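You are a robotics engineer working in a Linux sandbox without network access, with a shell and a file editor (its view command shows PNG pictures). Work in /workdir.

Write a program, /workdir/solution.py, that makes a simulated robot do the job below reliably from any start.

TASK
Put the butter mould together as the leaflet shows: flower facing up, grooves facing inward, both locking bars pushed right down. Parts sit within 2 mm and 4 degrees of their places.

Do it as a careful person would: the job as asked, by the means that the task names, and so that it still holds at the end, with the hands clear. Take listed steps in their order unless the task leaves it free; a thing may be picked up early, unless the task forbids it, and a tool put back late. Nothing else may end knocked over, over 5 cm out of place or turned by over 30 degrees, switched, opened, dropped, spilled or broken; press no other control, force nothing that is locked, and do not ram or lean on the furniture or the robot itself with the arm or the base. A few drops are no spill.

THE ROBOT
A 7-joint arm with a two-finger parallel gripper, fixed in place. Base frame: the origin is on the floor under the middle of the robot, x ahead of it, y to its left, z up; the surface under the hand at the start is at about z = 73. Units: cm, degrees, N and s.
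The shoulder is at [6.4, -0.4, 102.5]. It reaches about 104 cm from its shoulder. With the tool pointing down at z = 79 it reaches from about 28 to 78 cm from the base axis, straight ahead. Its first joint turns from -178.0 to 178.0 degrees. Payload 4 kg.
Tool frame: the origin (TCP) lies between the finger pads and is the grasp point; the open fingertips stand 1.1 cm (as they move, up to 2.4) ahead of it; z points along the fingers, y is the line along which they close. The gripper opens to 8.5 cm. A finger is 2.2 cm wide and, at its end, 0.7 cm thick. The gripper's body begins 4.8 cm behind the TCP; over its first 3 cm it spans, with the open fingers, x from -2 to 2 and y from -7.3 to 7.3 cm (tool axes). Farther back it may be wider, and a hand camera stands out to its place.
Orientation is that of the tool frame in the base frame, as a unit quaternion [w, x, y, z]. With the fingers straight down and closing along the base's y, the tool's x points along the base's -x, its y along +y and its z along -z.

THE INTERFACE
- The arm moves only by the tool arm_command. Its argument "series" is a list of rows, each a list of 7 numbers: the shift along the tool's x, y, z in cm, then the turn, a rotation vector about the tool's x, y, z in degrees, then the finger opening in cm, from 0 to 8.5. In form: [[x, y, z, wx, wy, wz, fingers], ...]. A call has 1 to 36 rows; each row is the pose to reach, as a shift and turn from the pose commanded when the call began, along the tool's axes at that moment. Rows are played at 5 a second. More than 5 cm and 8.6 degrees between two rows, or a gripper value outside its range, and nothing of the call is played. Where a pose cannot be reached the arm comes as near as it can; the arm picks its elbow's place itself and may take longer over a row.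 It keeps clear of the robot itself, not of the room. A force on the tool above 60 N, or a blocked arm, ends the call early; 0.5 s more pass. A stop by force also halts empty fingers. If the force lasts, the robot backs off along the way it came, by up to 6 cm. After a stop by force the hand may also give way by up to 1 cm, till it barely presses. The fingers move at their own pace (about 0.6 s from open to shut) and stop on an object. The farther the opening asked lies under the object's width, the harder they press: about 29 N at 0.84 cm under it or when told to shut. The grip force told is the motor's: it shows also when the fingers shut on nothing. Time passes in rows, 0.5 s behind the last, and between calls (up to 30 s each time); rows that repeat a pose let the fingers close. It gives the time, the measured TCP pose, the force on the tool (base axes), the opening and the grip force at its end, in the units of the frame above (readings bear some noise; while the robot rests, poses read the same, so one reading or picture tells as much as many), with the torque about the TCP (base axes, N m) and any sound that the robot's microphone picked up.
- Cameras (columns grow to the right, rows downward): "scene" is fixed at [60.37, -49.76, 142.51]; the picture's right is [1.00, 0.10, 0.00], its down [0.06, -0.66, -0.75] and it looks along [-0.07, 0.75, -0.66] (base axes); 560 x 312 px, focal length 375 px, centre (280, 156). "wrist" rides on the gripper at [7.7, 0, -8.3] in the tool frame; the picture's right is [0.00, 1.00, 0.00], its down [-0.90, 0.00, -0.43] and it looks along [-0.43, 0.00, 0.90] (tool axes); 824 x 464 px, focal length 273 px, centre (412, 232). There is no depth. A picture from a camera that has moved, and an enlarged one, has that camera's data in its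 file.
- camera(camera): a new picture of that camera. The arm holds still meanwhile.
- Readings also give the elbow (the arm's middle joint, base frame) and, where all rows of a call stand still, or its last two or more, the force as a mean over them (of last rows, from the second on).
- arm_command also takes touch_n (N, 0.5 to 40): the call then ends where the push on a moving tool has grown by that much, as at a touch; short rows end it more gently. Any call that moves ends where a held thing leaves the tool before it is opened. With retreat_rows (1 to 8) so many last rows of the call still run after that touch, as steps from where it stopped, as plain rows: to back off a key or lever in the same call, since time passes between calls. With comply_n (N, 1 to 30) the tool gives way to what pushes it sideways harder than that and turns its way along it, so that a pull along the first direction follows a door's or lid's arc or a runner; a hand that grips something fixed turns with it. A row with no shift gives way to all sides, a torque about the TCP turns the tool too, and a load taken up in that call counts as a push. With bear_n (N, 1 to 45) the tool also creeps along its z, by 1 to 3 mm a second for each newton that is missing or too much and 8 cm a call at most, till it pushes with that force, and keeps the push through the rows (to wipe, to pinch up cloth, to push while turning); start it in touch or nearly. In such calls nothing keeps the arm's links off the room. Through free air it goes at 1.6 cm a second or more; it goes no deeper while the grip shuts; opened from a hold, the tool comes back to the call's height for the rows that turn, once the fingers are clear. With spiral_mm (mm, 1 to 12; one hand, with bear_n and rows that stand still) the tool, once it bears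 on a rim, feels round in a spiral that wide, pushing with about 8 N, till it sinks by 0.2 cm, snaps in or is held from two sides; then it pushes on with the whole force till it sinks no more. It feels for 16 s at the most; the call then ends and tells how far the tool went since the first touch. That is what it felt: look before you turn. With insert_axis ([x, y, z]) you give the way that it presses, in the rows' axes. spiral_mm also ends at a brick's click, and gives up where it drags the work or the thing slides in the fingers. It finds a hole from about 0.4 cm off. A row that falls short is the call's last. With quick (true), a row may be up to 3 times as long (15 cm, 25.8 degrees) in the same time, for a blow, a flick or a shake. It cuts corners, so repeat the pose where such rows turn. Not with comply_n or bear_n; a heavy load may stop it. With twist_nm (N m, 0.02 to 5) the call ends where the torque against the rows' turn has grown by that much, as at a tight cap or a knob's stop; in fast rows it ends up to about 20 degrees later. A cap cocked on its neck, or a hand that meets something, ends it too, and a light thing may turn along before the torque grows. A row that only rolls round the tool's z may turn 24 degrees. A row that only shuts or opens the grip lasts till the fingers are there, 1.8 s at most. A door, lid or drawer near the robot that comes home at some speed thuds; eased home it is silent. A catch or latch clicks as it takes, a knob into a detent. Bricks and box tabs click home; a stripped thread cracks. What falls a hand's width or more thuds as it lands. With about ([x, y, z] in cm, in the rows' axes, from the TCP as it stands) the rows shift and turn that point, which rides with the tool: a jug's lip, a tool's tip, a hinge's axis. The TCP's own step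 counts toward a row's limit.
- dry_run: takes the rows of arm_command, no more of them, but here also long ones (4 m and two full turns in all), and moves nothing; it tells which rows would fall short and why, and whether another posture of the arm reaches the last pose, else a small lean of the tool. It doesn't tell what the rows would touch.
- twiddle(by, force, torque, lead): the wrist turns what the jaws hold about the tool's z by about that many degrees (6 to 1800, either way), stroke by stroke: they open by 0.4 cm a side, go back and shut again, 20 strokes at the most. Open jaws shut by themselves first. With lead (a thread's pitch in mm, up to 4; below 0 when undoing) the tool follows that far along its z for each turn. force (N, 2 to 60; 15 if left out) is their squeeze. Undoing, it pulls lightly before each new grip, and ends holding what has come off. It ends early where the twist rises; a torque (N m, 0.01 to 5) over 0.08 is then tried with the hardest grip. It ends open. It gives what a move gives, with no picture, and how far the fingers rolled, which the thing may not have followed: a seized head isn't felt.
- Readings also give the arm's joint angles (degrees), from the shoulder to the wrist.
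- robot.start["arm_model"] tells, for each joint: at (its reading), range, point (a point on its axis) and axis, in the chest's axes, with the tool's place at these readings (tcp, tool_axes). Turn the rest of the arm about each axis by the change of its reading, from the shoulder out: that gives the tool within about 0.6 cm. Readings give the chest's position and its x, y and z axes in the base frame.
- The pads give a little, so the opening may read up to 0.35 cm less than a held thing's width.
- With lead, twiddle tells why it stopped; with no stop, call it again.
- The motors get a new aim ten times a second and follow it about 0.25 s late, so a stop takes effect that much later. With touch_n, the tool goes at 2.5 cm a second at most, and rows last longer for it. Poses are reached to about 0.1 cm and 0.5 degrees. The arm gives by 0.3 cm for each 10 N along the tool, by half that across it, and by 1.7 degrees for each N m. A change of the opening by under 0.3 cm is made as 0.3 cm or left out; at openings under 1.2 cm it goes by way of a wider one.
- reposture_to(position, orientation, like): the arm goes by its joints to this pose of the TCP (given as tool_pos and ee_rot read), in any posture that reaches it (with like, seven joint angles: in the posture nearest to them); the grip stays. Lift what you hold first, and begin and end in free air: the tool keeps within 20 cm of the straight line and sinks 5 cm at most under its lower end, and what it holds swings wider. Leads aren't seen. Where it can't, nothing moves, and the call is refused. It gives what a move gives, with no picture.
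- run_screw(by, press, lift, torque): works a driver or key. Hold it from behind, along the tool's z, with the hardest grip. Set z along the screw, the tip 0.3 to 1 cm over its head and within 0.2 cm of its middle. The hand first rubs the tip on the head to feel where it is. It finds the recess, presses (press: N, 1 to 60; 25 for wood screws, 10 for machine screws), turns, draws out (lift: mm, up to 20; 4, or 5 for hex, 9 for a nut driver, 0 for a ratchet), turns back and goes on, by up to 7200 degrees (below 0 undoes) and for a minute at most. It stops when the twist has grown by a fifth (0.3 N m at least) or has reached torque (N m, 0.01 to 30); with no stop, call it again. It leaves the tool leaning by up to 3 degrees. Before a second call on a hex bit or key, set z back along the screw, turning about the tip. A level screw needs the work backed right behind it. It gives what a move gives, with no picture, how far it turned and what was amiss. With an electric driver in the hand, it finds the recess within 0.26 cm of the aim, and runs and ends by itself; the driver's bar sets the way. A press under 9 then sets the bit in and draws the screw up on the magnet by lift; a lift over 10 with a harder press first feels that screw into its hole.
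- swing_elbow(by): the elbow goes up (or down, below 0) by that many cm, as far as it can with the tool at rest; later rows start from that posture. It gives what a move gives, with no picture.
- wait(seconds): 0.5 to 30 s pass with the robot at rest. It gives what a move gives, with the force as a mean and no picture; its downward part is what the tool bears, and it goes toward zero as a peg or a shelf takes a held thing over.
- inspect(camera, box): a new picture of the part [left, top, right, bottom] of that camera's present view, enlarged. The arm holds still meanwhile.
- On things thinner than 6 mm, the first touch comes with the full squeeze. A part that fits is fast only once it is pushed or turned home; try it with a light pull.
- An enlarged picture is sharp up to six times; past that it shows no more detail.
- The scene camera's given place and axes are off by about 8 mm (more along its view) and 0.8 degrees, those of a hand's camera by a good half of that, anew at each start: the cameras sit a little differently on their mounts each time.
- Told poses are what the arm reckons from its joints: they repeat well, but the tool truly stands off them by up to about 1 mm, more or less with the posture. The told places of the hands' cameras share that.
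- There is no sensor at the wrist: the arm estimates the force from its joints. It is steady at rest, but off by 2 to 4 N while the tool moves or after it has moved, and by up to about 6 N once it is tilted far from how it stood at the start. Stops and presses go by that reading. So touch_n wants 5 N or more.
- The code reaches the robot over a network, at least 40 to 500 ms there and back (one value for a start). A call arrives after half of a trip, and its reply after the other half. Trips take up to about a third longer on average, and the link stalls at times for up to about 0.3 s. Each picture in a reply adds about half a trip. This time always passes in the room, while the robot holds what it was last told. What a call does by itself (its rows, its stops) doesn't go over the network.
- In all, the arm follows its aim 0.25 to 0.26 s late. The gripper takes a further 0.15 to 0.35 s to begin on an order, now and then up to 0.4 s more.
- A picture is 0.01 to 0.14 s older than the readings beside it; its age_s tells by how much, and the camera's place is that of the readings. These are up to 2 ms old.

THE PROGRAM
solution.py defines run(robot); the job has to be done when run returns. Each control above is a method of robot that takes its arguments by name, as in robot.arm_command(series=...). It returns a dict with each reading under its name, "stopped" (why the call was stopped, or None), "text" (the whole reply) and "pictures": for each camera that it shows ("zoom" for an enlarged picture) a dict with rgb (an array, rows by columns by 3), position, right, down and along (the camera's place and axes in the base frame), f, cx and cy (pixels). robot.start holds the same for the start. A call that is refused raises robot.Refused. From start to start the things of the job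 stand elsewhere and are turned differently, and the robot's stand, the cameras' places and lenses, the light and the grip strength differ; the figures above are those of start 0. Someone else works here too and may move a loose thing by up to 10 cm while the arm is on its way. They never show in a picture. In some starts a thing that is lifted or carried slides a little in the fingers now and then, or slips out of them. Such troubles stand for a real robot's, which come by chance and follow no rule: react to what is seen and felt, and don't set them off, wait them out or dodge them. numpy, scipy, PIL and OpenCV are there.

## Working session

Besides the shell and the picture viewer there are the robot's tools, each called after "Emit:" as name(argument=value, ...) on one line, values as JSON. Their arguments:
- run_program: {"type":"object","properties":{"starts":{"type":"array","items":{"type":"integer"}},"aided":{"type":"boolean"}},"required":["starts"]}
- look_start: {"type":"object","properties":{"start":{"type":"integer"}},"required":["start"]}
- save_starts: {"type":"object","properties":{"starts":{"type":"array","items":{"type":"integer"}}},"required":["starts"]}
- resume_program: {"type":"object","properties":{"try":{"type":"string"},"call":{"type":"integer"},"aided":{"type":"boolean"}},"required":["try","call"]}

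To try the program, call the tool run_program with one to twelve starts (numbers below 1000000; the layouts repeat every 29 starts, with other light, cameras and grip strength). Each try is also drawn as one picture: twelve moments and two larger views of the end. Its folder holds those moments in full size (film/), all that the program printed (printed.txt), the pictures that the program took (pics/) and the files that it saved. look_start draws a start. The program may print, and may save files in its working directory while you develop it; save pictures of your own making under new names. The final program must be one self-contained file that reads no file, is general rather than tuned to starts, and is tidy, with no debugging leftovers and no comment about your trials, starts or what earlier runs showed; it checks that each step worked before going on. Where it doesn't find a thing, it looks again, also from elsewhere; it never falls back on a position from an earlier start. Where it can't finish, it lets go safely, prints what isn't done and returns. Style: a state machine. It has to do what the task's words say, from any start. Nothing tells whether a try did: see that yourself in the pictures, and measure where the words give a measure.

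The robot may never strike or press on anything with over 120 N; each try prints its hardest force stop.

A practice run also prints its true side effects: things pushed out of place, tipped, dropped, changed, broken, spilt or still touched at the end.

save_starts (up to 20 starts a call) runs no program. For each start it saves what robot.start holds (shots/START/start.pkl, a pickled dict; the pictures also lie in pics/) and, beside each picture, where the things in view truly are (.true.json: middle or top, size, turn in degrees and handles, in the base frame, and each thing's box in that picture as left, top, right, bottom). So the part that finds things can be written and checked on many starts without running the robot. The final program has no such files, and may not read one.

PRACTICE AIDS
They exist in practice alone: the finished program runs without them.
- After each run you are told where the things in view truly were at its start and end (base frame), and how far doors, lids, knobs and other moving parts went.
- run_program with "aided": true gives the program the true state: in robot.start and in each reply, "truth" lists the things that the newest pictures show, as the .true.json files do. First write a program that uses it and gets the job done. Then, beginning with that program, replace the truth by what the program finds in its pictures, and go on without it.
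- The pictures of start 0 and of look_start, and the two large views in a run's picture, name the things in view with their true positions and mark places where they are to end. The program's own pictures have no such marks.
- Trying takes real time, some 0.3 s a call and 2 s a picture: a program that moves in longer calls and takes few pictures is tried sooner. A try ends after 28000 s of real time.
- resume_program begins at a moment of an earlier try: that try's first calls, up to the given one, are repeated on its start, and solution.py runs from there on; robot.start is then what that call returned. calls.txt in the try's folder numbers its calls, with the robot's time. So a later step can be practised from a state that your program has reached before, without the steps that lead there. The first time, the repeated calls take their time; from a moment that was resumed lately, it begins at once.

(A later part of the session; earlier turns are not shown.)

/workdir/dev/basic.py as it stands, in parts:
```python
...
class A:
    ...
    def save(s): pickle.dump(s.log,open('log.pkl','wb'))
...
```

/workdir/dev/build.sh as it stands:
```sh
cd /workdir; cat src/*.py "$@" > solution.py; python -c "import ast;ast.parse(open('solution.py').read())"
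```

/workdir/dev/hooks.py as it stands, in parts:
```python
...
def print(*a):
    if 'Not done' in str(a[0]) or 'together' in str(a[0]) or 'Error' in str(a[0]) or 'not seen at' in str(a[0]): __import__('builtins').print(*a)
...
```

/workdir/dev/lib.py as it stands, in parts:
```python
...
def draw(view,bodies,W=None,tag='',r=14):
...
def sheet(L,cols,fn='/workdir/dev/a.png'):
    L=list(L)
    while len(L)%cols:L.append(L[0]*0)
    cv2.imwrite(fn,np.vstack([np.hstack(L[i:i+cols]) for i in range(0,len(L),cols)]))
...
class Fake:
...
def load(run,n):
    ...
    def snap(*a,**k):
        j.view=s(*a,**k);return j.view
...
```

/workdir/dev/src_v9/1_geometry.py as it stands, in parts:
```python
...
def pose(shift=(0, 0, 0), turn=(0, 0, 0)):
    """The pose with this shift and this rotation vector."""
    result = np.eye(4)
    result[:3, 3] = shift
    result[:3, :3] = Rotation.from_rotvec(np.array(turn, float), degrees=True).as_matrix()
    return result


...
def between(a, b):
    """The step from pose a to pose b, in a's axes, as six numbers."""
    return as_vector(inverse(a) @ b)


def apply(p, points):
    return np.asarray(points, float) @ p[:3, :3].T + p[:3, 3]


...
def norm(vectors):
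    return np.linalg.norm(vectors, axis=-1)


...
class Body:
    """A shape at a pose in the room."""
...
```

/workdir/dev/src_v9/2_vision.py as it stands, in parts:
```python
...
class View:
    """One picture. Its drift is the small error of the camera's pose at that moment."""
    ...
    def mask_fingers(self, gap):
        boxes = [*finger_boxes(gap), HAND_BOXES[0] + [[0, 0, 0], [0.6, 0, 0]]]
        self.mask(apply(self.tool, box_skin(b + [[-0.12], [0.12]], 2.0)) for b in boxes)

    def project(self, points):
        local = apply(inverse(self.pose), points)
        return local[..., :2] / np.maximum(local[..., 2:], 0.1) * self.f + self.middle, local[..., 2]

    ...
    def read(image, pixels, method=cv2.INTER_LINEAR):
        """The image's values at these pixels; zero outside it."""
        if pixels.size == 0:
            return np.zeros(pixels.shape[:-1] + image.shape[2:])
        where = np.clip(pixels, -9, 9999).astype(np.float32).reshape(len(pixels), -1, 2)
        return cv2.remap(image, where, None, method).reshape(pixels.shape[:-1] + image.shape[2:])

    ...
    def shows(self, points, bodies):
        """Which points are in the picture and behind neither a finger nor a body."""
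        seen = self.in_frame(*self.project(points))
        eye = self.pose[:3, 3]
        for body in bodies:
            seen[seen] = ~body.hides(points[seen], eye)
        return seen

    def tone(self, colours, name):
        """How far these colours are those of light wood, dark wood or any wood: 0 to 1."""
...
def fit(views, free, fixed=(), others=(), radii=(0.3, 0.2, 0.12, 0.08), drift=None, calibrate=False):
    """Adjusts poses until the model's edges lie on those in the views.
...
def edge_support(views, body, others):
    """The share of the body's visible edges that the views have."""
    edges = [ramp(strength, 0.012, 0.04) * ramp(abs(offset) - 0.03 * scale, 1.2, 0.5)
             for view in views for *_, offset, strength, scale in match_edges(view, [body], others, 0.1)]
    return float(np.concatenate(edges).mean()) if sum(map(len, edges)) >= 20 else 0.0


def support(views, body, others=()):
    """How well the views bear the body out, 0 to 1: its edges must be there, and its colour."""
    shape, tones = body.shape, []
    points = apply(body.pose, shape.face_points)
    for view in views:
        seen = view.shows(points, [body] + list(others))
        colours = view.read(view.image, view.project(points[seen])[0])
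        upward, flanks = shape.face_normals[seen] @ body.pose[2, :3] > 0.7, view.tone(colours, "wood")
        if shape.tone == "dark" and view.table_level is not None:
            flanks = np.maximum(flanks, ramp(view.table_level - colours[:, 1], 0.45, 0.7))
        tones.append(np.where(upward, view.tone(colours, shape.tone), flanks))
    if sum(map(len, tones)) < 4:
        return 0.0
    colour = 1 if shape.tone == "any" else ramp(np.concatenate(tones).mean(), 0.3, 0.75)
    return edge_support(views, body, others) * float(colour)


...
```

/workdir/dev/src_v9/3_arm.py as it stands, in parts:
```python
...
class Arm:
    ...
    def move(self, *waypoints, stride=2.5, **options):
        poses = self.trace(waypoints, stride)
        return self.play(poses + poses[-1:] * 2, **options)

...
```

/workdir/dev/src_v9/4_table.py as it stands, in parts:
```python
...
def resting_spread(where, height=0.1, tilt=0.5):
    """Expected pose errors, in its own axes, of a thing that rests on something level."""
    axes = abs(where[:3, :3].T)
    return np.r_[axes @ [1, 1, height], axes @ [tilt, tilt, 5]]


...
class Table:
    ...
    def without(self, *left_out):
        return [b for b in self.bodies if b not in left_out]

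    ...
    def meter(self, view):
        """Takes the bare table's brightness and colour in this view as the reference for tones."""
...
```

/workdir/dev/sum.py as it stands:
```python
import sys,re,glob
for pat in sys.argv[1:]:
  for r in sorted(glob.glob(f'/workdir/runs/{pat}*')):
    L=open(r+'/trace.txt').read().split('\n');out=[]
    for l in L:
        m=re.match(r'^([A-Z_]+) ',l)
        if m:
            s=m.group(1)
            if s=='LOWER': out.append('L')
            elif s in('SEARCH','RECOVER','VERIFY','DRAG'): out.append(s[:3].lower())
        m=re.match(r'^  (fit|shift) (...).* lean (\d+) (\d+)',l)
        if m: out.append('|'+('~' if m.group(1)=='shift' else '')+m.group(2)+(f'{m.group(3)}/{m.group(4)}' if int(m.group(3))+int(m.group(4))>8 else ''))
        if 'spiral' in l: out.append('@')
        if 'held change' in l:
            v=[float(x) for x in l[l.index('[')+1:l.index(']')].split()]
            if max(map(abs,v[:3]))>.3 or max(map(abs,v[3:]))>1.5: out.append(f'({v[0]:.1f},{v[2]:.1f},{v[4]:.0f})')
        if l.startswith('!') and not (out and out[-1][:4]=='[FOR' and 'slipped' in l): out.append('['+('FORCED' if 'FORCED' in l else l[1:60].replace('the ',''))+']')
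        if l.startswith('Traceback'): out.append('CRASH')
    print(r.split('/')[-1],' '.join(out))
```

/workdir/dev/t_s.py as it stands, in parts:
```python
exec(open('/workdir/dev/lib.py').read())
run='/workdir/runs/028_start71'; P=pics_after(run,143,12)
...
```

```bash
cd /workdir; python - <<'E'
from PIL import Image, ImageDraw
ims=[Image.open(f'runs/034_start210/pics/{n}_zoom.png').convert('RGB') for n in (157,170,183,197)]
print([i.size for i in ims])
W,H=640,360
m=Image.new('RGB',(2*W,2*H))
for k,(i,n) in enumerate(zip(ims,(157,170,183,197))):
    i=i.resize((W,H)); ImageDraw.Draw(i).text((5,5),str(n),fill='yellow'); m.paste(i,(k%2*W,k//2*H))
m.save('pics/a210.png')
E
cat runs/034_start210/pics/157_zoom.json | head -c 900; echo; sed -n 1,40p dev/lib.py
```

```text
[(824, 464), (824, 464), (824, 464), (824, 464)]
{"position": [61.38, 17.69, 88.77], "right": [-0.5629, -0.8261, 0.0255], "down": [-0.7406, 0.5178, 0.4283], "along": [-0.367, 0.2222, -0.9033], "f": 272.9, "cx": 412.0, "cy": 232.0, "age_s": 0.034}
import glob,pickle,json,time,sys,os
exec(''.join(open(f).read() for f in sorted(glob.glob(os.environ.get('SRC','/workdir/src')+'/*.py'))))
np.set_printoptions(suppress=True,precision=2,linewidth=200)
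def draw(view,bodies,W=None,tag='',r=14):
    a=np.clip(np.exp(view.image)-20,0,255).astype(np.uint8)[...,::-1].copy()
    cs,_=cv2.findContours((view.clear<.5).astype(np.uint8),cv2.RETR_LIST,cv2.CHAIN_APPROX_NONE);cv2.drawContours(a,cs,-1,(255,0,0),1)
    for b in bodies:
        s=view.shows(apply(b.pose,b.shape.points),bodies)
        for q in view.project(apply(b.pose,rounded_edges(b,view.pose[:3,3])[s]))[0]: cv2.circle(a,tuple((q*16).astype(int).tolist()),r,(0,255,0),-1,cv2.LINE_AA,4)
    W=W or 824
    if W:a=cv2.resize(a,(W,int(W*464/824)),interpolation=cv2.INTER_AREA)
    cv2.putText(a,tag,(3,14),0,.5,(0,255,255),1)
    return a
def sheet(L,cols,fn='/workdir/dev/a.png'):
    L=list(L)
    while len(L)%cols:L.append(L[0]*0)
    cv2.imwrite(fn,np.vstack([np.hstack(L[i:i+cols]) for i in range(0,len(L),cols)]))
_h=open('/workdir/dev/hooks.py').read()
exec(_h[_h.index('def restore'):_h.index('def rel(')])
class Fake:
    Refused=Exception
    def __init__(s,run): s.start=pickle.load(open(run+'/start.pkl','rb'));s.run=run;s.n=0
    def inspect(s,**k):
        d=pickle.load(open(f'{s.run}/v{s.n:03d}.pkl','rb'));s.n+=1;s.job.arm.gap=d['gap'];s.job.arm.tool=d['tool'];s.job.arm.told_elbow=d['elbow']
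        if d['pic']['rgb'].ndim<3: d['pic']['rgb']=cv2.imdecode(d['pic']['rgb'],1)
        return dict(pictures=dict(zoom=d['pic']))
def load(run,n):
    run=sorted(glob.glob(f'/workdir/runs/{run}*'))[0]
    r=Fake(run);j=r.job=Job(r)
    f=glob.glob(f'{run}/v{n:03d}.pkl') if isinstance(n,int) else glob.glob(f'{run}/s{n}*.pkl')
    d=pickle.load(open(f[0],'rb'))
    if 'pic' in d:
        restore(j,d['snap']);r.n=n;j.arm.gap=d['gap'];j.arm.tool=d['tool'];j.truth=d['truth']
    else:
        restore(j,d);j.arm.tool=j.arm.aim;j.arm.gap=j.arm.opening;j.arm.last_joint=j.arm.roll(j.arm.tool)
    s=j.arm.snap
    def snap(*a,**k):
        j.view=s(*a,**k);return j.view
    j.arm.snap=snap
    return j
```

View /workdir/pics/a210.png

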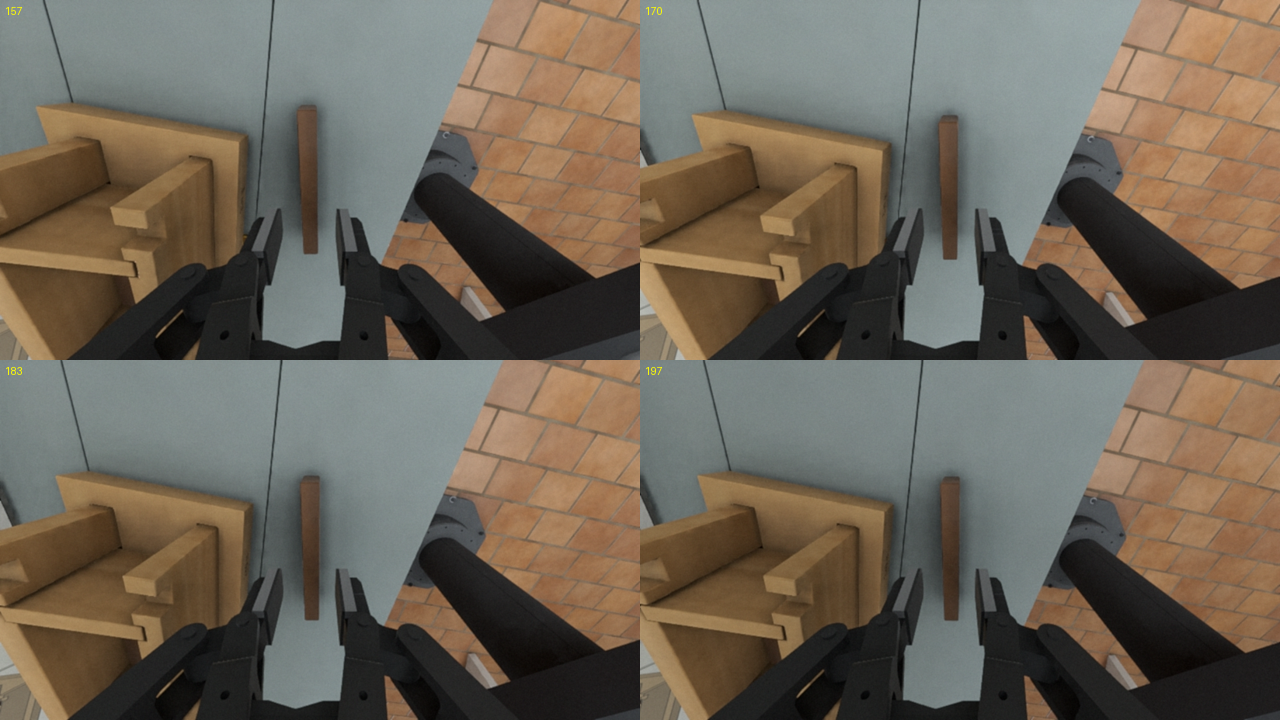

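```bash
cd /workdir; bash dev/build.sh dev/hooks.py
```

```text
(no output)
```

Emit:
run_program(starts=[210], aided=true)

```text
start 210: the program ran to its end; ended at 364 s after 172 calls; force stops 0; side effects: none; picture: runs/035_start210/film.png
truly, at the start (base frame, cm): carved flower block middle [70.1, 10.7, 74.1], turned -59.0 degrees; long grooved board middle [40.2, 54.1, 77.4], turned -141.0 degrees; short end board middle [78.9, 22.5, 76.9], turned -54.0 degrees; dark locking bar middle [43.5, 27.2, 74.5], turned -95.0 degrees; long grooved board middle [44.0, 49.4, 77.4], turned 39.0 degrees; short end board middle [82.4, 17.6, 76.9], turned -54.0 degrees; dark locking bar middle [55.5, 21.5, 74.5], turned -124.0 degrees; slotted side rest middle [42.1, 51.7, 74.2], turned -51.0 degrees
truly, at the end (base frame, cm): carved flower block middle [57.6, 35.0, 75.7], turned -45.0 degrees; long grooved board middle [60.1, 37.5, 77.8], turned 135.0 degrees; short end board middle [53.8, 38.9, 78.3], turned -45.0 degrees; dark locking bar middle [52.4, 40.2, 80.9], turned -45.0 degrees; long grooved board middle [55.2, 32.5, 77.8], turned -45.0 degrees; short end board middle [61.6, 31.2, 78.3], turned -45.0 degrees; dark locking bar middle [62.9, 29.8, 80.9], turned -45.0 degrees; leaflet middle [74.5, 49.3, 86.3], turned -44.0 degrees; slotted side rest middle [42.0, 51.8, 74.2], turned -51.0 degrees; slotted end rest middle [80.7, 20.1, 74.2], turned -55.0 degrees
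The butter mould is put together.
```

```bash
cd /workdir; bash dev/build.sh; python dev/sum.py 035; ls runs/035_start210 | grep approach | tr '\n' ' '
```

```text
035_start210 |flo [part slipped out of fingers] rec sea |flo L |lon (-0.0,-0.5,0) L |lon L |end8/8 L |end16/16 L |loc L |loc (0.1,-0.3,-2) L ver
s014_approach.pkl s029_approach.pkl s045_approach.pkl s061_approach.pkl s079_approach.pkl s097_approach.pkl s117_approach.pkl s142_approach.pkl 
```

```bash
cd /workdir; export OMP_NUM_THREADS=1 OPENBLAS_NUM_THREADS=1; cat > dev/t_refind.py <<'E'
exec(open('/workdir/dev/lib.py').read())
from PIL import Image
j=load('035','142_approach'); t=j.table; part=j.move.part
print(part.shape.name, part.centre)
out=[]
for n in (157,170,183,197):
    pic=json.load(open(f'/workdir/runs/034_start210/pics/{n}_zoom.json')); pic['rgb']=np.array(Image.open(f'/workdir/runs/034_start210/pics/{n}_zoom.png').convert('RGB'))
    v=View(pic,j.arm.camera); v.mask_fingers(3.2); t.meter(v)
    b=Body(part.shape,part.pose); others=t.without(part)
    fit([v],{b:resting_spread(b.pose)},others=others,radii=(0.25,0.15,0.1))
    pts=apply(b.pose,b.shape.face_points); seen=v.shows(pts,[b]+others); col=v.read(v.image,v.project(pts[seen])[0])
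    up=b.shape.face_normals[seen]@b.pose[2,:3]>.7
    print(n,'support',round(support([v],b,others),2),'edges',round(edge_support([v],b,others),2),'wood',v.tone(col,'wood')[up].mean().round(2),'dark',v.tone(col,'dark')[up].mean().round(2),'n',up.sum(),(~up).sum(),'level',v.table_level,col[up].mean(0), between(part.pose,b.pose))
    out.append(cv2.resize(draw(v,[b],r=8)[110:350,330:470],None,fx=2.3,fy=2.3))
sheet(out,4)
E
python dev/t_refind.py
```

```text
locking bar [55.46 21.37 74.41]
157 support 0.24 edges 1.0 wood 1.0 dark 1.0 n 66 135 level 5.0637836 [4.61 4.37 4.16] [ 0.02 -0.02  0.01 -0.15  0.24  0.4 ]
170 support 0.49 edges 0.99 wood 1.0 dark 1.0 n 66 129 level 5.1088543 [4.64 4.41 4.19] [ 0.06 -0.09 -0.06 -0.82 -0.05  0.65]
183 support 0.34 edges 0.98 wood 1.0 dark 1.0 n 66 129 level 5.040917 [4.57 4.34 4.12] [ 0.02 -0.06 -0.02 -0.6   0.3   0.57]
197 support 0.73 edges 1.0 wood 1.0 dark 1.0 n 66 128 level 4.997518 [4.53 4.3  4.08] [ 0.07 -0.1  -0.09 -1.07 -0.07  0.65]
```

View /workdir/dev/a.png

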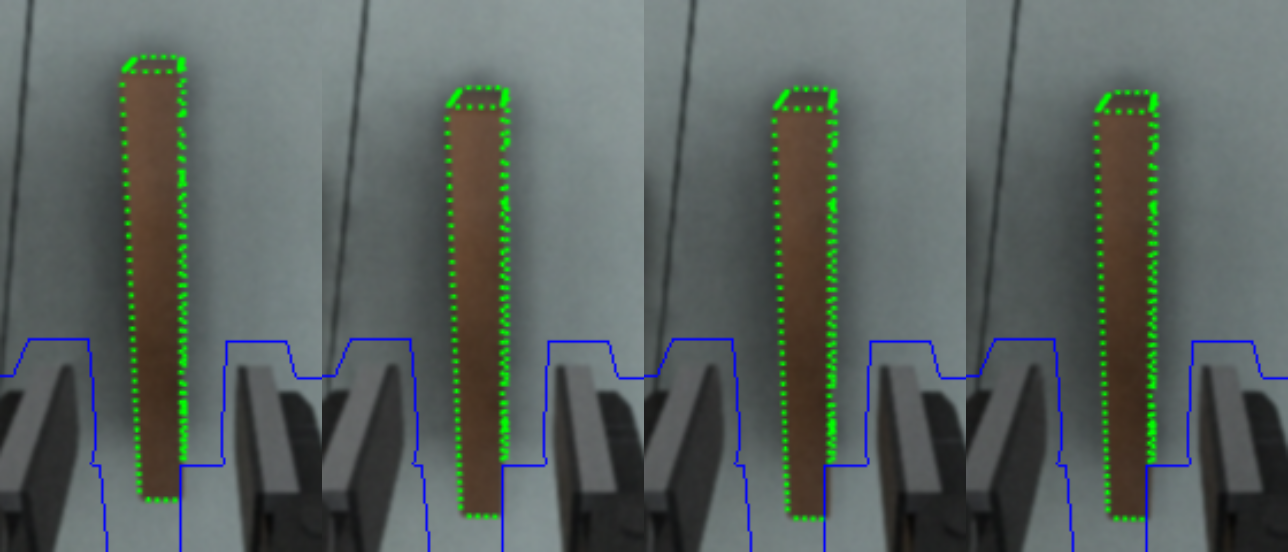

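```bash
cd /workdir; export OMP_NUM_THREADS=1 OPENBLAS_NUM_THREADS=1; cp -r src dev/src_v10; python - <<'E'
f='src/2_vision.py'; s=open(f).read()
a='''    """How well the views bear the body out, 0 to 1: its edges must be there, and its colour."""
    shape, tones = body.shape, []
    points = apply(body.pose, shape.face_points)
    for view in views:
        seen = view.shows(points, [body] + list(others))
        colours = view.read(view.image, view.project(points[seen])[0])
        upward, flanks = shape.face_normals[seen] @ body.pose[2, :3] > 0.7, view.tone(colours, "wood")
'''
b='''    """How well the views bear the body out, 0 to 1: its edges must be there, and its colour.

    A face that is seen edge-on tells nothing about the colour.
    """
    shape, tones = body.shape, []
    points, normals = apply(body.pose, shape.face_points), shape.face_normals @ body.pose[:3, :3].T
    for view in views:
        sight = view.pose[:3, 3] - points
        seen = view.shows(points, [body] + list(others)) & ((normals * sight).sum(1) > 0.12 * norm(sight))
        colours = view.read(view.image, view.project(points[seen])[0])
        upward, flanks = normals[seen, 2] > 0.7, view.tone(colours, "wood")
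'''
assert s.count(a)==1; open(f,'w').write(s.replace(a,b))
E
python dev/t_refind.py | cut -c1-50; cat dev/t_all.py; ls dev/*.py | tr '\n' ' '
```

```text
locking bar [55.46 21.37 74.41]
157 support 1.0 edges 1.0 wood 1.0 dark 1.0 n 66 1
170 support 0.99 edges 0.99 wood 1.0 dark 1.0 n 66
183 support 0.98 edges 0.98 wood 1.0 dark 1.0 n 66
197 support 1.0 edges 1.0 wood 1.0 dark 1.0 n 66 1
exec(open('/workdir/dev/lib.py').read())
# replays the first look of every recorded search, with the model's other loose parts as they were; compares with the truth
KEY={'carved':FLOWER,'long':LONG,'short':SHORT,'dark':BAR}
def truth_of(j,P):
    th={}
    for m in P:
        for x in pickle.load(open(f'{j.robot.run}/v{m:03d}.pkl','rb'))['truth'] or []:
            if x['name'].split()[0] in KEY: th[(x['name'],tuple(x['centre']))]=x
    return [(KEY[x['name'].split()[0]],np.array(x['centre']),x) for x in th.values()]
def cases(pats):
    for pat in pats:
        if ':' in pat:
            name,i=pat.split(':'); yield name,int(i); continue
        for run in sorted(glob.glob(f'/workdir/runs/{pat}*')):
            last=None
            for i,n in enumerate(calls(run,'search')):
                P=pics_after(run,n,4)
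                if len(P)<4: continue
                j=load(os.path.basename(run),P[0]); key=sorted(tuple(c) for _,c,_ in truth_of(j,P))
                if key!=last: yield os.path.basename(run),i
                last=key
def one(name,i,show=None):
    run='/workdir/runs/'+name
    n=calls(run,'search')[i]; P=pics_after(run,n,4)
    j=load(name,P[0]); t=j.table; T=truth_of(j,P)
    V=[t.meter(view_at(j,m)) for m in P]
    before=set(t.loose+t.placed); t0=time.time()
    t.revise(V,j.last_seen,SEARCH_REACH,SURE)
    out=[]
    for b in t.loose:
        if b.shape in ORDER and norm((b.centre-j.last_seen)[:2])<25:
            d,x=min([(norm(c-b.centre),x) for s,c,x in T if s is b.shape] or [(99,None)],key=lambda p:p[0])
            if b not in before or d>.5: out.append(f"{'ok' if d<.5 else 'FALSE'} {b.shape.name[:3]} d{d:.1f} s{support(V,b,t.without(b)):.2f} up{b.pose[2,:3].round(1)}"+('' if b not in before else ' kept'))
    for s,c,x in T:
        if norm((c-j.last_seen)[:2])<16 and not any(b.shape is s and norm(b.centre-c)<.5 for b in t.bodies): out.append(f"MISSED {s.name[:3]} {apply(inverse(t.base.pose),c).round(1)} tilt {x['tilt']}")
    print(f'{name}:{i}',f'{time.time()-t0:.0f}s',' | '.join(out),flush=True)
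    return j,V
if __name__=='__main__':
    A=[a for a in sys.argv[1:] if a[0]!='-']; C=list(cases(A))
    if '-d' in sys.argv:
        L=[]
        for c in C:
            j,V=one(*c); L+=[draw(V[k],j.table.without(j.table.leaflet),int(os.environ.get('W',700)),tag=f'{c}') for k in eval(os.environ.get('K','0,2'))]
        sheet(L,int(os.environ.get('C',2)))
    else:
        import multiprocessing as mp
        def f(c): one(*c)
        cv2.setNumThreads(1)
        with mp.Pool(2) as p: p.map(f,C,1)
dev/basic.py dev/cfg.py dev/collect.py dev/final_v1.py dev/final_v2.py dev/hooks.py dev/lib.py dev/measure.py dev/measure2.py dev/mont.py dev/res.py dev/sheet.py dev/showlog.py dev/sum.py dev/t_all.py dev/t_chk.py dev/t_d.py dev/t_d2.py dev/t_dbg.py dev/t_fall.py dev/t_find.py dev/t_gap.py dev/t_h2.py dev/t_held.py dev/t_lay.py dev/t_leaf.py dev/t_leaf2.py dev/t_lines.py dev/t_plan.py dev/t_ref.py dev/t_refind.py dev/t_s.py dev/t_scene.py dev/t_search.py dev/t_seat.py dev/t_sens.py dev/t_show.py dev/t_stock.py dev/t_tone.py dev/t_truth.py dev/t_ver.py dev/t_x.py dev/world.py dev/x_drop.py dev/x_flip.py dev/x_rub.py dev/x_tol.py 
```

```bash
cd /workdir; export OMP_NUM_THREADS=1 OPENBLAS_NUM_THREADS=1; cat > dev/t_app.py <<'E'
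exec(open('/workdir/dev/lib.py').read())
# support of the true part, and of the same part displaced, in every recorded approach view
rows=[]
for run in sorted(glob.glob('/workdir/runs/02[67]*')+glob.glob('/workdir/runs/03[35]*')):
    V=sorted(int(os.path.basename(f)[1:-4]) for f in glob.glob(run+'/v*.pkl'))
    for f in sorted(glob.glob(run+'/s*_approach.pkl')):
        n=int(os.path.basename(f)[1:4]); m=next((v for v in V if v>n),None)
        if m is None or m>n+4: continue
        j=load(os.path.basename(run),m); t=j.table; part=j.move.part
        v=t.meter(j.arm.snap()); others=t.without(part); vals=[]
        for d in ((0,0,0),(0,2.5,0),(0,-2.5,0)):
            b=Body(part.shape,pose(part.pose[:3,:3]@d*[1,1,0])@part.pose)
            fit([v],{b:resting_spread(b.pose)},others=others,radii=(0.25,0.15,0.1)); vals.append(support([v],b,others))
        rows.append((part.shape.name,part.pose[2,2]>.998,vals[0],max(vals[1:])))
for name in sorted({r[0] for r in rows}):
    a=np.array([r[2:] for r in rows if r[0]==name and r[1]])
    print(name,len(a),'true lowest',np.sort(a[:,0])[:4],'false highest',np.sort(a[:,1])[-3:])
print('fallen',np.sort([r[2] for r in rows if not r[1]])[:6])
E
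echo OLD; SRC=/workdir/dev/src_v10 python dev/t_app.py; echo NEW; python dev/t_app.py
```

```text
OLD
end board 37 true lowest [0.92 0.95 0.95 0.95] false highest [0.59 0.59 0.61]
flower block 18 true lowest [0.96 0.98 1.   1.  ] false highest [0.46 0.47 0.65]
locking bar 34 true lowest [0.3  0.3  0.69 0.84] false highest [0.13 0.16 0.47]
long board 36 true lowest [0.93 0.94 0.94 0.95] false highest [0.19 0.2  0.23]
fallen [0.63 0.66 0.68 0.69 0.85 0.92]
NEW
end board 37 true lowest [0.92 0.95 0.95 0.95] false highest [0.58 0.66 0.77]
flower block 18 true lowest [0.96 0.98 1.   1.  ] false highest [0.29 0.29 0.63]
locking bar 34 true lowest [0.96 0.96 0.96 0.97] false highest [0.09 0.13 0.47]
long board 36 true lowest [0.93 0.94 0.94 0.95] false highest [0.25 0.26 0.26]
fallen [0.63 0.66 0.68 0.69 0.85 0.92]
```

```bash
cd /workdir; export OMP_NUM_THREADS=1 OPENBLAS_NUM_THREADS=1; SRC=/workdir/dev/src_v10 timeout 280 python dev/t_all.py 026 027_start6 2>&1 | sed 's/ [0-9]*s / /' | sort > /tmp/old.txt; timeout 280 python dev/t_all.py 026 027_start6 2>&1 | sed 's/ [0-9]*s / /' | sort > /tmp/new.txt; for f in old new; do echo $f $(wc -l < /tmp/$f.txt) ok $(grep -o 'ok ' /tmp/$f.txt | wc -l) false $(grep -o FALSE /tmp/$f.txt | wc -l) missed $(grep -o MISSED /tmp/$f.txt | wc -l); done; diff <(sed 's/ s[01]\.[0-9]*//g' /tmp/old.txt) <(sed 's/ s[01]\.[0-9]*//g' /tmp/new.txt) | cut -c1-200 | head -20
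```

```text
old 29 ok 19 false 0 missed 0
new 29 ok 19 false 0 missed 0
```

```bash
cd /workdir; bash dev/build.sh; awk 'length>120' solution.py | wc -l; grep -c "pickle\|truth" solution.py; cp solution.py dev/final_v3.py; cp -r src dev/src_v11; md5sum solution.py
```

```text
0
0
96388d9afdf24c6de79d2d18198803e0  solution.py
```

Emit:
run_program(starts=[212,213,214,215,216,217,218,219,220,221,222,223])

```text
start 212: the program ran to its end; ended at 426 s after 180 calls; force stops 0; side effects: none; picture: runs/036_start212/film.png
truly, at the start (base frame, cm): carved flower block middle [71.5, 9.5, 74.1], turned -73.0 degrees; long grooved board middle [40.2, 43.5, 77.4], turned -156.0 degrees; short end board middle [80.9, 18.2, 76.9], turned -74.0 degrees; dark locking bar middle [53.2, 25.9, 74.5], turned -167.0 degrees; long grooved board middle [42.6, 38.0, 77.4], turned 24.0 degrees; short end board middle [82.6, 12.5, 76.9], turned -74.0 degrees; dark locking bar middle [71.7, 22.5, 74.5], turned 141.0 degrees; slotted side rest middle [41.4, 40.7, 74.2], turned -66.0 degrees
truly, at the end (base frame, cm): carved flower block middle [61.1, 31.5, 75.7], turned -45.0 degrees; long grooved board middle [63.6, 34.0, 77.8], turned 135.0 degrees; short end board middle [57.3, 35.4, 78.3], turned -45.0 degrees; dark locking bar middle [66.3, 26.3, 80.9], turned 135.0 degrees; long grooved board middle [58.7, 29.0, 77.8], turned -45.0 degrees; short end board middle [65.0, 27.7, 78.3], turned -45.0 degrees; dark locking bar middle [55.9, 36.7, 80.9], turned 135.0 degrees; leaflet middle [81.2, 39.7, 86.3], turned -44.0 degrees; slotted side rest middle [41.4, 40.7, 74.2], turned -67.0 degrees; slotted end rest middle [81.8, 15.2, 74.2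], turned -74.0 degrees
grasp: the part slipped out of the fingers
grasp: the part slipped out of the fingers
The butter mould is put together.

start 213: the program ran to its end; ended at 322 s after 151 calls; force stops 0; side effects: none; picture: runs/036_start213/film.png
truly, at the start (base frame, cm): carved flower block middle [59.6, 18.5, 74.1], turned -84.0 degrees; long grooved board middle [31.8, 57.6, 77.4], turned -135.0 degrees; short end board middle [66.0, 28.9, 76.9], turned -59.0 degrees; dark locking bar middle [36.3, 40.7, 74.5], turned -81.0 degrees; long grooved board middle [36.1, 53.3, 77.4], turned 45.0 degrees; short end board middle [69.0, 23.8, 76.9], turned -59.0 degrees; dark locking bar middle [59.9, 32.1, 74.5], turned 144.0 degrees; slotted side rest middle [34.0, 55.4, 74.2], turned -45.0 degrees
truly, at the end (base frame, cm): carved flower block middle [50.5, 42.1, 75.7], turned 135.0 degrees; long grooved board middle [53.0, 44.6, 77.8], turned 135.0 degrees; short end board middle [46.7, 46.0, 78.3], turned -45.0 degrees; dark locking bar middle [45.3, 47.3, 80.9], turned -45.0 degrees; long grooved board middle [48.1, 39.6, 77.8], turned -45.0 degrees; short end board middle [54.5, 38.2, 78.3], turned -45.0 degrees; dark locking bar middle [55.8, 36.8, 80.9], turned 135.0 degrees; leaflet middle [71.1, 48.6, 86.3], turned -48.0 degrees; slotted side rest middle [34.1, 55.3, 74.2], turned -45.0 degrees; slotted end rest middle [67.5, 26.3, 74.2], turned -59.0 degrees
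The butter mould is put together.

start 214: the program ran to its end; ended at 289 s after 154 calls; force stops 0; side effects: none; picture: runs/036_start214/film.png
truly, at the start (base frame, cm): carved flower block middle [72.0, 10.0, 74.1], turned -5.0 degrees; long grooved board middle [36.3, 52.0, 77.4], turned -127.0 degrees; short end board middle [70.9, 28.2, 76.9], turned -53.0 degrees; dark locking bar middle [47.2, 36.3, 74.5], turned 162.0 degrees; long grooved board middle [41.0, 48.4, 77.4], turned 53.0 degrees; short end board middle [74.6, 23.4, 76.9], turned -53.0 degrees; dark locking bar middle [54.5, 27.8, 74.5], turned 5.0 degrees; slotted side rest middle [38.7, 50.2, 74.2], turned -37.0 degrees
truly, at the end (base frame, cm): carved flower block middle [57.6, 42.1, 75.7], turned -45.0 degrees; long grooved board middle [60.1, 44.5, 77.8], turned 135.0 degrees; short end board middle [53.8, 46.0, 78.3], turned -45.0 degrees; dark locking bar middle [52.4, 47.3, 80.9], turned 135.0 degrees; long grooved board middle [55.2, 39.6, 77.8], turned -45.0 degrees; short end board middle [61.6, 38.2, 78.3], turned -45.0 degrees; dark locking bar middle [62.9, 36.8, 80.9], turned -45.0 degrees; leaflet middle [78.1, 46.8, 86.3], turned -54.0 degrees; slotted side rest middle [38.7, 50.2, 74.2], turned -37.0 degrees; slotted end rest middle [72.8, 25.8, 74.2], turned -53.0 degrees
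The butter mould is put together.

start 215: the program ran to its end; ended at 307 s after 149 calls; force stops 0; side effects: none; picture: runs/036_start215/film.png
truly, at the start (base frame, cm): carved flower block middle [76.8, 6.1, 74.1], turned -127.0 degrees; long grooved board middle [38.2, 44.3, 77.4], turned -141.0 degrees; short end board middle [68.5, 20.8, 76.9], turned -54.0 degrees; dark locking bar middle [41.2, 29.2, 74.5], turned 161.0 degrees; long grooved board middle [41.9, 39.7, 77.4], turned 39.0 degrees; short end board middle [72.1, 15.9, 76.9], turned -54.0 degrees; dark locking bar middle [53.3, 18.0, 74.5], turned 47.0 degrees; slotted side rest middle [40.0, 42.0, 74.2], turned -51.0 degrees
truly, at the end (base frame, cm): carved flower block middle [57.6, 27.9, 75.7], turned 135.0 degrees; long grooved board middle [60.1, 30.4, 77.8], turned 135.0 degrees; short end board middle [61.6, 24.1, 78.3], turned -45.0 degrees; dark locking bar middle [52.4, 33.1, 80.9], turned 135.0 degrees; long grooved board middle [55.1, 25.4, 77.8], turned -45.0 degrees; short end board middle [53.8, 31.8, 78.3], turned -45.0 degrees; dark locking bar middle [62.9, 22.7, 80.9], turned 135.0 degrees; leaflet middle [66.5, 46.8, 86.3], turned -49.0 degrees; slotted end rest middle [70.3, 18.3, 74.2], turned -54.0 degrees; slotted side rest middle [40.1, 42.0, 74.2], turned -51.0 degrees
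The butter mould is put together.

start 216: the program ran to its end; ended at 432 s after 175 calls; force stops 0; side effects: none; picture: runs/036_start216/film.png
truly, at the start (base frame, cm): carved flower block middle [84.4, 5.7, 74.1], turned -59.0 degrees; long grooved board middle [36.6, 44.0, 77.4], turned -125.0 degrees; short end board middle [72.7, 16.7, 76.9], turned -41.0 degrees; dark locking bar middle [44.0, 29.3, 74.5], turned -155.0 degrees; long grooved board middle [41.5, 40.6, 77.4], turned 55.0 degrees; short end board middle [77.3, 12.8, 76.9], turned -41.0 degrees; dark locking bar middle [59.1, 14.7, 74.5], turned -20.0 degrees; gold cone disc middle [84.0, -9.0, 76.0], turned -45.0 degrees
truly, at the end (base frame, cm): carved flower block middle [61.2, 31.5, 75.7], turned -45.0 degrees; long grooved board middle [63.7, 33.9, 77.8], turned 135.0 degrees; short end board middle [57.3, 35.4, 78.3], turned -45.0 degrees; dark locking bar middle [66.4, 26.2, 80.9], turned 135.0 degrees; long grooved board middle [58.7, 29.0, 77.8], turned -45.0 degrees; short end board middle [65.1, 27.6, 78.3], turned -45.0 degrees; dark locking bar middle [55.9, 36.7, 80.9], turned -46.0 degrees; leaflet middle [75.5, 43.0, 86.3], turned -35.0 degrees; slotted side rest middle [39.0, 42.3, 74.2], turned -35.0 degrees; slotted end rest middle [75.0, 14.7, 74.2], turned -41.0 degrees
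grasp: the part slipped out of the fingers
align: the part slipped out of the fingers
The butter mould is put together.

start 217: the program ran to its end; ended at 436 s after 207 calls; force stops 0; side effects: none; picture: runs/036_start217/film.png
truly, at the start (base frame, cm): carved flower block middle [46.8, 34.5, 74.1], turned -42.0 degrees; long grooved board middle [31.2, 58.4, 77.4], turned -150.0 degrees; short end board middle [63.1, 24.1, 76.9], turned -47.0 degrees; dark locking bar middle [39.5, 42.2, 74.5], turned -7.0 degrees; long grooved board middle [34.2, 53.3, 77.4], turned 30.0 degrees; short end board middle [67.2, 19.7, 76.9], turned -47.0 degrees; dark locking bar middle [54.0, 27.9, 74.5], turned 118.0 degrees; slotted side rest middle [32.7, 55.9, 74.2], turned -60.0 degrees
truly, at the end (base frame, cm): carved flower block middle [54.1, 45.6, 75.7], turned -45.0 degrees; long grooved board middle [56.5, 48.1, 77.8], turned 135.0 degrees; short end board middle [50.2, 49.5, 78.3], turned -45.0 degrees; dark locking bar middle [59.3, 40.4, 80.9], turned -45.0 degrees; long grooved board middle [51.6, 43.2, 77.8], turned -45.0 degrees; short end board middle [58.0, 41.8, 78.3], turned -45.0 degrees; dark locking bar middle [48.9, 50.9, 80.9], turned 135.0 degrees; leaflet middle [70.4, 57.1, 86.3], turned -43.0 degrees; slotted side rest middle [32.7, 55.9, 74.2], turned -60.0 degrees; slotted end rest middle [65.2, 21.9, 74.2], turned -48.0 degrees
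carry: the part slipped out of the fingers
carry: the part slipped out of the fingers
The butter mould is put together.

start 218: the program ran to its end; ended at 328 s after 166 calls; force stops 0; side effects: none; picture: runs/036_start218/film.png
truly, at the start (base frame, cm): carved flower block middle [72.0, 12.9, 74.1], turned 110.0 degrees; long grooved board middle [29.8, 43.8, 77.4], turned -125.0 degrees; short end board middle [58.9, 21.6, 76.9], turned -11.0 degrees; dark locking bar middle [37.0, 30.7, 74.5], turned 159.0 degrees; long grooved board middle [34.7, 40.4, 77.4], turned 55.0 degrees; short end board middle [64.7, 20.4, 76.9], turned -11.0 degrees; dark locking bar middle [58.2, 10.5, 74.5], turned 74.0 degrees; slotted end rest middle [61.8, 21.0, 74.2], turned -11.0 degrees; leaflet middle [68.8, 45.8, 86.3], turned -47.0 degrees; slotted side rest middle [32.3, 42.1, 74.2], turned -35.0 degrees
truly, at the end (base frame, cm): carved flower block middle [50.5, 35.0, 75.7], turned 135.0 degrees; long grooved board middle [53.0, 37.5, 77.8], turned 135.0 degrees; short end board middle [46.7, 38.9, 78.3], turned -45.0 degrees; dark locking bar middle [45.3, 40.3, 80.9], turned 135.0 degrees; long grooved board middle [48.0, 32.5, 77.8], turned -45.0 degrees; short end board middle [54.4, 31.2, 78.3], turned -45.0 degrees; dark locking bar middle [55.7, 29.8, 80.9], turned 135.0 degrees; leaflet middle [68.8, 45.8, 86.3], turned -47.0 degrees; slotted end rest middle [61.7, 21.0, 74.2], turned -11.0 degrees; slotted side rest middle [32.3, 42.1, 74.2], turned -35.0 degrees
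grasp: the part slipped out of the fingers
The butter mould is put together.

start 219: the program ran to its end; ended at 342 s after 158 calls; force stops 0; side effects: none; picture: runs/036_start219/film.png
truly, at the start (base frame, cm): carved flower block middle [62.9, 16.2, 74.1], turned 103.0 degrees; long grooved board middle [36.3, 49.2, 77.4], turned -155.0 degrees; short end board middle [73.3, 23.4, 76.9], turned -50.0 degrees; dark locking bar middle [45.2, 29.0, 74.5], turned 107.0 degrees; long grooved board middle [38.8, 43.7, 77.4], turned 25.0 degrees; short end board middle [77.2, 18.9, 76.9], turned -50.0 degrees; dark locking bar middle [53.8, 24.0, 74.5], turned 83.0 degrees; slotted side rest middle [37.6, 46.4, 74.2], turned -65.0 degrees; leaflet middle [70.6, 49.4, 86.3], turned -45.0 degrees; slotted end rest middle [75.2, 21.2, 74.2], turned -50.0 degrees
truly, at the end (base frame, cm): carved flower block middle [57.6, 35.0, 75.7], turned -45.0 degrees; long grooved board middle [60.1, 37.5, 77.8], turned 135.0 degrees; short end board middle [53.8, 38.9, 78.3], turned -45.0 degrees; dark locking bar middle [52.4, 40.2, 80.9], turned 135.0 degrees; long grooved board middle [55.1, 32.5, 77.8], turned -45.0 degrees; short end board middle [61.5, 31.2, 78.3], turned -45.0 degrees; dark locking bar middle [62.8, 29.8, 80.9], turned 135.0 degrees; leaflet middle [70.6, 49.4, 86.3], turned -45.0 degrees; slotted side rest middle [37.6, 46.4, 74.2], turned -65.0 degrees; slotted end rest middle [75.3, 21.1, 74.2], turned -50.0 degrees
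The butter mould is put together.

start 220: the program ran to its end; ended at 334 s after 160 calls; force stops 0; side effects: none; picture: runs/036_start220/film.png
truly, at the start (base frame, cm): carved flower block middle [63.2, 10.0, 74.1], turned -103.0 degrees; long grooved board middle [32.2, 50.4, 77.4], turned -155.0 degrees; short end board middle [69.8, 19.4, 76.9], turned -14.0 degrees; dark locking bar middle [39.4, 33.8, 74.5], turned -114.0 degrees; long grooved board middle [34.7, 44.9, 77.4], turned 25.0 degrees; short end board middle [75.6, 18.0, 76.9], turned -14.0 degrees; dark locking bar middle [55.2, 18.5, 74.5], turned -103.0 degrees; gold cone disc middle [73.4, -5.5, 76.0], turned -45.0 degrees; silver cone disc middle [79.6, -11.7, 76.0], turned -45.0 degrees; silver cone disc middle [79.5, 0.7, 76.0], turned -45.0 degrees
truly, at the end (base frame, cm): carved flower block middle [50.6, 35.0, 75.7], turned 135.0 degrees; long grooved board middle [53.1, 37.5, 77.8], turned 135.0 degrees; short end board middle [46.8, 38.9, 78.3], turned -45.0 degrees; dark locking bar middle [55.8, 29.7, 80.9], turned -45.0 degrees; long grooved board middle [48.1, 32.5, 77.8], turned -45.0 degrees; short end board middle [54.5, 31.2, 78.3], turned -45.0 degrees; dark locking bar middle [45.3, 40.2, 80.9], turned -45.0 degrees; leaflet middle [67.3, 48.5, 86.3], turned -46.0 degrees; slotted side rest middle [33.4, 47.8, 74.2], turned -65.0 degrees; slotted end rest middle [72.4, 18.8, 74.2], turned -14.0 degrees
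The butter mould is put together.

start 221: the program ran to its end; ended at 368 s after 162 calls; force stops 0; side effects: none; picture: runs/036_start221/film.png
truly, at the start (base frame, cm): carved flower block middle [67.8, 9.8, 74.1], turned 0.0 degrees; long grooved board middle [33.1, 47.5, 77.4], turned -126.0 degrees; short end board middle [70.7, 22.9, 76.9], turned -18.0 degrees; dark locking bar middle [43.8, 28.8, 74.5], turned -120.0 degrees; long grooved board middle [37.9, 44.0, 77.4], turned 54.0 degrees; short end board middle [76.4, 21.1, 76.9], turned -18.0 degrees; dark locking bar middle [52.8, 20.6, 74.5], turned -6.0 degrees; slotted side rest middle [35.5, 45.8, 74.2], turned -36.0 degrees
truly, at the end (base frame, cm): carved flower block middle [57.6, 35.0, 75.7], turned -45.0 degrees; long grooved board middle [60.1, 37.5, 77.8], turned 135.0 degrees; short end board middle [53.8, 38.9, 78.3], turned -45.0 degrees; dark locking bar middle [62.9, 29.8, 80.9], turned -45.0 degrees; long grooved board middle [55.2, 32.5, 77.8], turned -45.0 degrees; short end board middle [61.5, 31.2, 78.3], turned -45.0 degrees; dark locking bar middle [52.4, 40.2, 80.9], turned -45.0 degrees; leaflet middle [74.7, 46.5, 86.3], turned -44.0 degrees; slotted end rest middle [73.7, 22.0, 74.2], turned -19.0 degrees; slotted side rest middle [35.5, 45.7, 74.2], turned -37.0 degrees
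The butter mould is put together.

start 222: the program ran to its end; ended at 292 s after 147 calls; force stops 0; side effects: none; picture: runs/036_start222/film.png
truly, at the start (base frame, cm): carved flower block middle [50.1, 16.3, 74.1], turned -47.0 degrees; long grooved board middle [28.9, 54.7, 77.4], turned -126.0 degrees; short end board middle [56.9, 25.2, 76.9], turned -66.0 degrees; dark locking bar middle [31.8, 34.5, 74.5], turned 92.0 degrees; long grooved board middle [33.7, 51.1, 77.4], turned 54.0 degrees; short end board middle [59.3, 19.7, 76.9], turned -66.0 degrees; dark locking bar middle [41.7, 26.2, 74.5], turned 87.0 degrees; slotted end rest middle [58.1, 22.4, 74.2], turned -66.0 degrees; gold cone disc middle [69.9, -2.0, 76.0], turned -45.0 degrees; silver cone disc middle [76.0, 4.2, 76.0], turned -45.0 degrees; gold cone disc middle [82.2, 10.3, 76.0], turned -45.0 degrees; silver cone disc middle [76.0, -8.1, 76.0], turned -45.0 degrees
truly, at the end (base frame, cm): carved flower block middle [47.0, 38.5, 75.7], turned -45.0 degrees; long grooved board middle [49.5, 41.1, 77.8], turned 135.0 degrees; short end board middle [43.1, 42.5, 78.3], turned -45.0 degrees; dark locking bar middle [52.2, 33.3, 80.9], turned 135.0 degrees; long grooved board middle [44.5, 36.1, 77.8], turned -45.0 degrees; short end board middle [50.9, 34.7, 78.3], turned -45.0 degrees; dark locking bar middle [41.8, 43.8, 80.9], turned 135.0 degrees; leaflet middle [58.8, 56.5, 86.3], turned -43.0 degrees; slotted end rest middle [58.1, 22.5, 74.2], turned -66.0 degrees; slotted side rest middle [31.3, 52.9, 74.2], turned -36.0 degrees
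The butter mould is put together.

start 223: the program ran to its end; ended at 335 s after 161 calls; force stops 0; side effects: none; picture: runs/036_start223/film.png
truly, at the start (base frame, cm): carved flower block middle [53.0, 18.5, 74.1], turned 97.0 degrees; long grooved board middle [72.1, -30.3, 77.4], turned 14.0 degrees; short end board middle [69.9, 13.2, 76.9], turned 87.0 degrees; dark locking bar middle [82.3, -10.8, 74.5], turned -172.0 degrees; long grooved board middle [70.6, -24.5, 77.4], turned -166.0 degrees; short end board middle [70.3, 19.2, 76.9], turned 87.0 degrees; dark locking bar middle [73.9, 6.5, 74.5], turned -94.0 degrees; leaflet middle [50.3, -12.4, 86.3], turned 89.0 degrees
truly, at the end (base frame, cm): carved flower block middle [69.5, -9.0, 75.7], turned -90.0 degrees; long grooved board middle [66.0, -9.0, 77.8], turned -90.0 degrees; short end board middle [69.5, -3.5, 78.3], turned 90.0 degrees; dark locking bar middle [69.5, -16.3, 80.9], turned -90.0 degrees; long grooved board middle [73.0, -9.0, 77.8], turned 90.0 degrees; short end board middle [69.5, -14.5, 78.3], turned 90.0 degrees; dark locking bar middle [69.5, -1.6, 80.9], turned -90.0 degrees; leaflet middle [50.3, -12.4, 86.3], turned 89.0 degrees; slotted side rest middle [71.3, -27.4, 74.2], turned 104.0 degrees; slotted end rest middle [70.1, 16.1, 74.2], turned 87.0 degrees
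The butter mould is put together.
```

```bash
cd /workdir; cat > dev/endcheck.py <<'E'
import numpy as np
# true end poses as reported: flower, long, short, bar, long, short, bar (x, y, z, turn)
R={
212:"61.1 31.5 75.7 -45 63.6 34.0 77.8 135 57.3 35.4 78.3 -45 66.3 26.3 80.9 135 58.7 29.0 77.8 -45 65.0 27.7 78.3 -45 55.9 36.7 80.9 135",
213:"50.5 42.1 75.7 135 53.0 44.6 77.8 135 46.7 46.0 78.3 -45 45.3 47.3 80.9 -45 48.1 39.6 77.8 -45 54.5 38.2 78.3 -45 55.8 36.8 80.9 135",
214:"57.6 42.1 75.7 -45 60.1 44.5 77.8 135 53.8 46.0 78.3 -45 52.4 47.3 80.9 135 55.2 39.6 77.8 -45 61.6 38.2 78.3 -45 62.9 36.8 80.9 -45",
215:"57.6 27.9 75.7 135 60.1 30.4 77.8 135 61.6 24.1 78.3 -45 52.4 33.1 80.9 135 55.1 25.4 77.8 -45 53.8 31.8 78.3 -45 62.9 22.7 80.9 135",
216:"61.2 31.5 75.7 -45 63.7 33.9 77.8 135 57.3 35.4 78.3 -45 66.4 26.2 80.9 135 58.7 29.0 77.8 -45 65.1 27.6 78.3 -45 55.9 36.7 80.9 -46",
217:"54.1 45.6 75.7 -45 56.5 48.1 77.8 135 50.2 49.5 78.3 -45 59.3 40.4 80.9 -45 51.6 43.2 77.8 -45 58.0 41.8 78.3 -45 48.9 50.9 80.9 135",
218:"50.5 35.0 75.7 135 53.0 37.5 77.8 135 46.7 38.9 78.3 -45 45.3 40.3 80.9 135 48.0 32.5 77.8 -45 54.4 31.2 78.3 -45 55.7 29.8 80.9 135",
219:"57.6 35.0 75.7 -45 60.1 37.5 77.8 135 53.8 38.9 78.3 -45 52.4 40.2 80.9 135 55.1 32.5 77.8 -45 61.5 31.2 78.3 -45 62.8 29.8 80.9 135",
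220:"50.6 35.0 75.7 135 53.1 37.5 77.8 135 46.8 38.9 78.3 -45 55.8 29.7 80.9 -45 48.1 32.5 77.8 -45 54.5 31.2 78.3 -45 45.3 40.2 80.9 -45",
221:"57.6 35.0 75.7 -45 60.1 37.5 77.8 135 53.8 38.9 78.3 -45 62.9 29.8 80.9 -45 55.2 32.5 77.8 -45 61.5 31.2 78.3 -45 52.4 40.2 80.9 -45",
222:"47.0 38.5 75.7 -45 49.5 41.1 77.8 135 43.1 42.5 78.3 -45 52.2 33.3 80.9 135 44.5 36.1 77.8 -45 50.9 34.7 78.3 -45 41.8 43.8 80.9 135",
223:"69.5 -9.0 75.7 -90 66.0 -9.0 77.8 -90 69.5 -3.5 78.3 90 69.5 -16.3 80.9 -90 73.0 -9.0 77.8 90 69.5 -14.5 78.3 90 69.5 -1.6 80.9 -90"}
nom=np.array([[0,0,75.7],[0,3.5,77.8],[5.46,0,78.3],[7.39,0,80.9],[0,3.5,77.8],[5.46,0,78.3],[7.39,0,80.9]])
for k,s in R.items():
    a=np.array(s.split(),float).reshape(7,4); yaw=-90 if k==223 else -45; c,sn=np.cos(np.radians(yaw)),np.sin(np.radians(yaw))
    p=(a[:,:2]-a[:,:2].mean(0))@np.array([[c,-sn],[sn,c]])
    e=np.linalg.norm(np.c_[abs(p),a[:,2]]-nom,axis=1); t=abs((a[:,3]-yaw+90)%180-90)
    print(k,'worst offset mm',round(10*e.max(),1),'worst turn',t.max())
E
python dev/endcheck.py; python - <<'E'
from PIL import Image, ImageDraw
import glob
m=Image.new('RGB',(4*400,3*300))
for k,r in enumerate(sorted(glob.glob('/workdir/runs/036_start*'))):
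    i=Image.open(sorted(glob.glob(r+'/pics/*_zoom.png'))[-1]).convert('RGB'); w,h=i.size
    i=i.crop((w//2-h*2//3*0.85,h*0.075,w//2+h*2//3*0.85,h*0.925)).resize((400,300)); ImageDraw.Draw(i).text((5,5),r[-3:],fill='yellow'); m.paste(i,(k%4*400,k//4*300))
m.save('/workdir/pics/end036.png')
E
md5sum solution.py runs/036_start223/solution.py
```

```text
212 worst offset mm 0.6 worst turn 0.0
213 worst offset mm 0.9 worst turn 0.0
214 worst offset mm 0.8 worst turn 0.0
215 worst offset mm 1.1 worst turn 0.0
216 worst offset mm 0.7 worst turn 1.0
217 worst offset mm 0.6 worst turn 0.0
218 worst offset mm 0.7 worst turn 0.0
219 worst offset mm 0.6 worst turn 0.0
220 worst offset mm 0.8 worst turn 0.0
221 worst offset mm 0.5 worst turn 0.0
222 worst offset mm 0.8 worst turn 0.0
223 worst offset mm 0.8 worst turn 0.0
96388d9afdf24c6de79d2d18198803e0  solution.py
96388d9afdf24c6de79d2d18198803e0  runs/036_start223/solution.py
```

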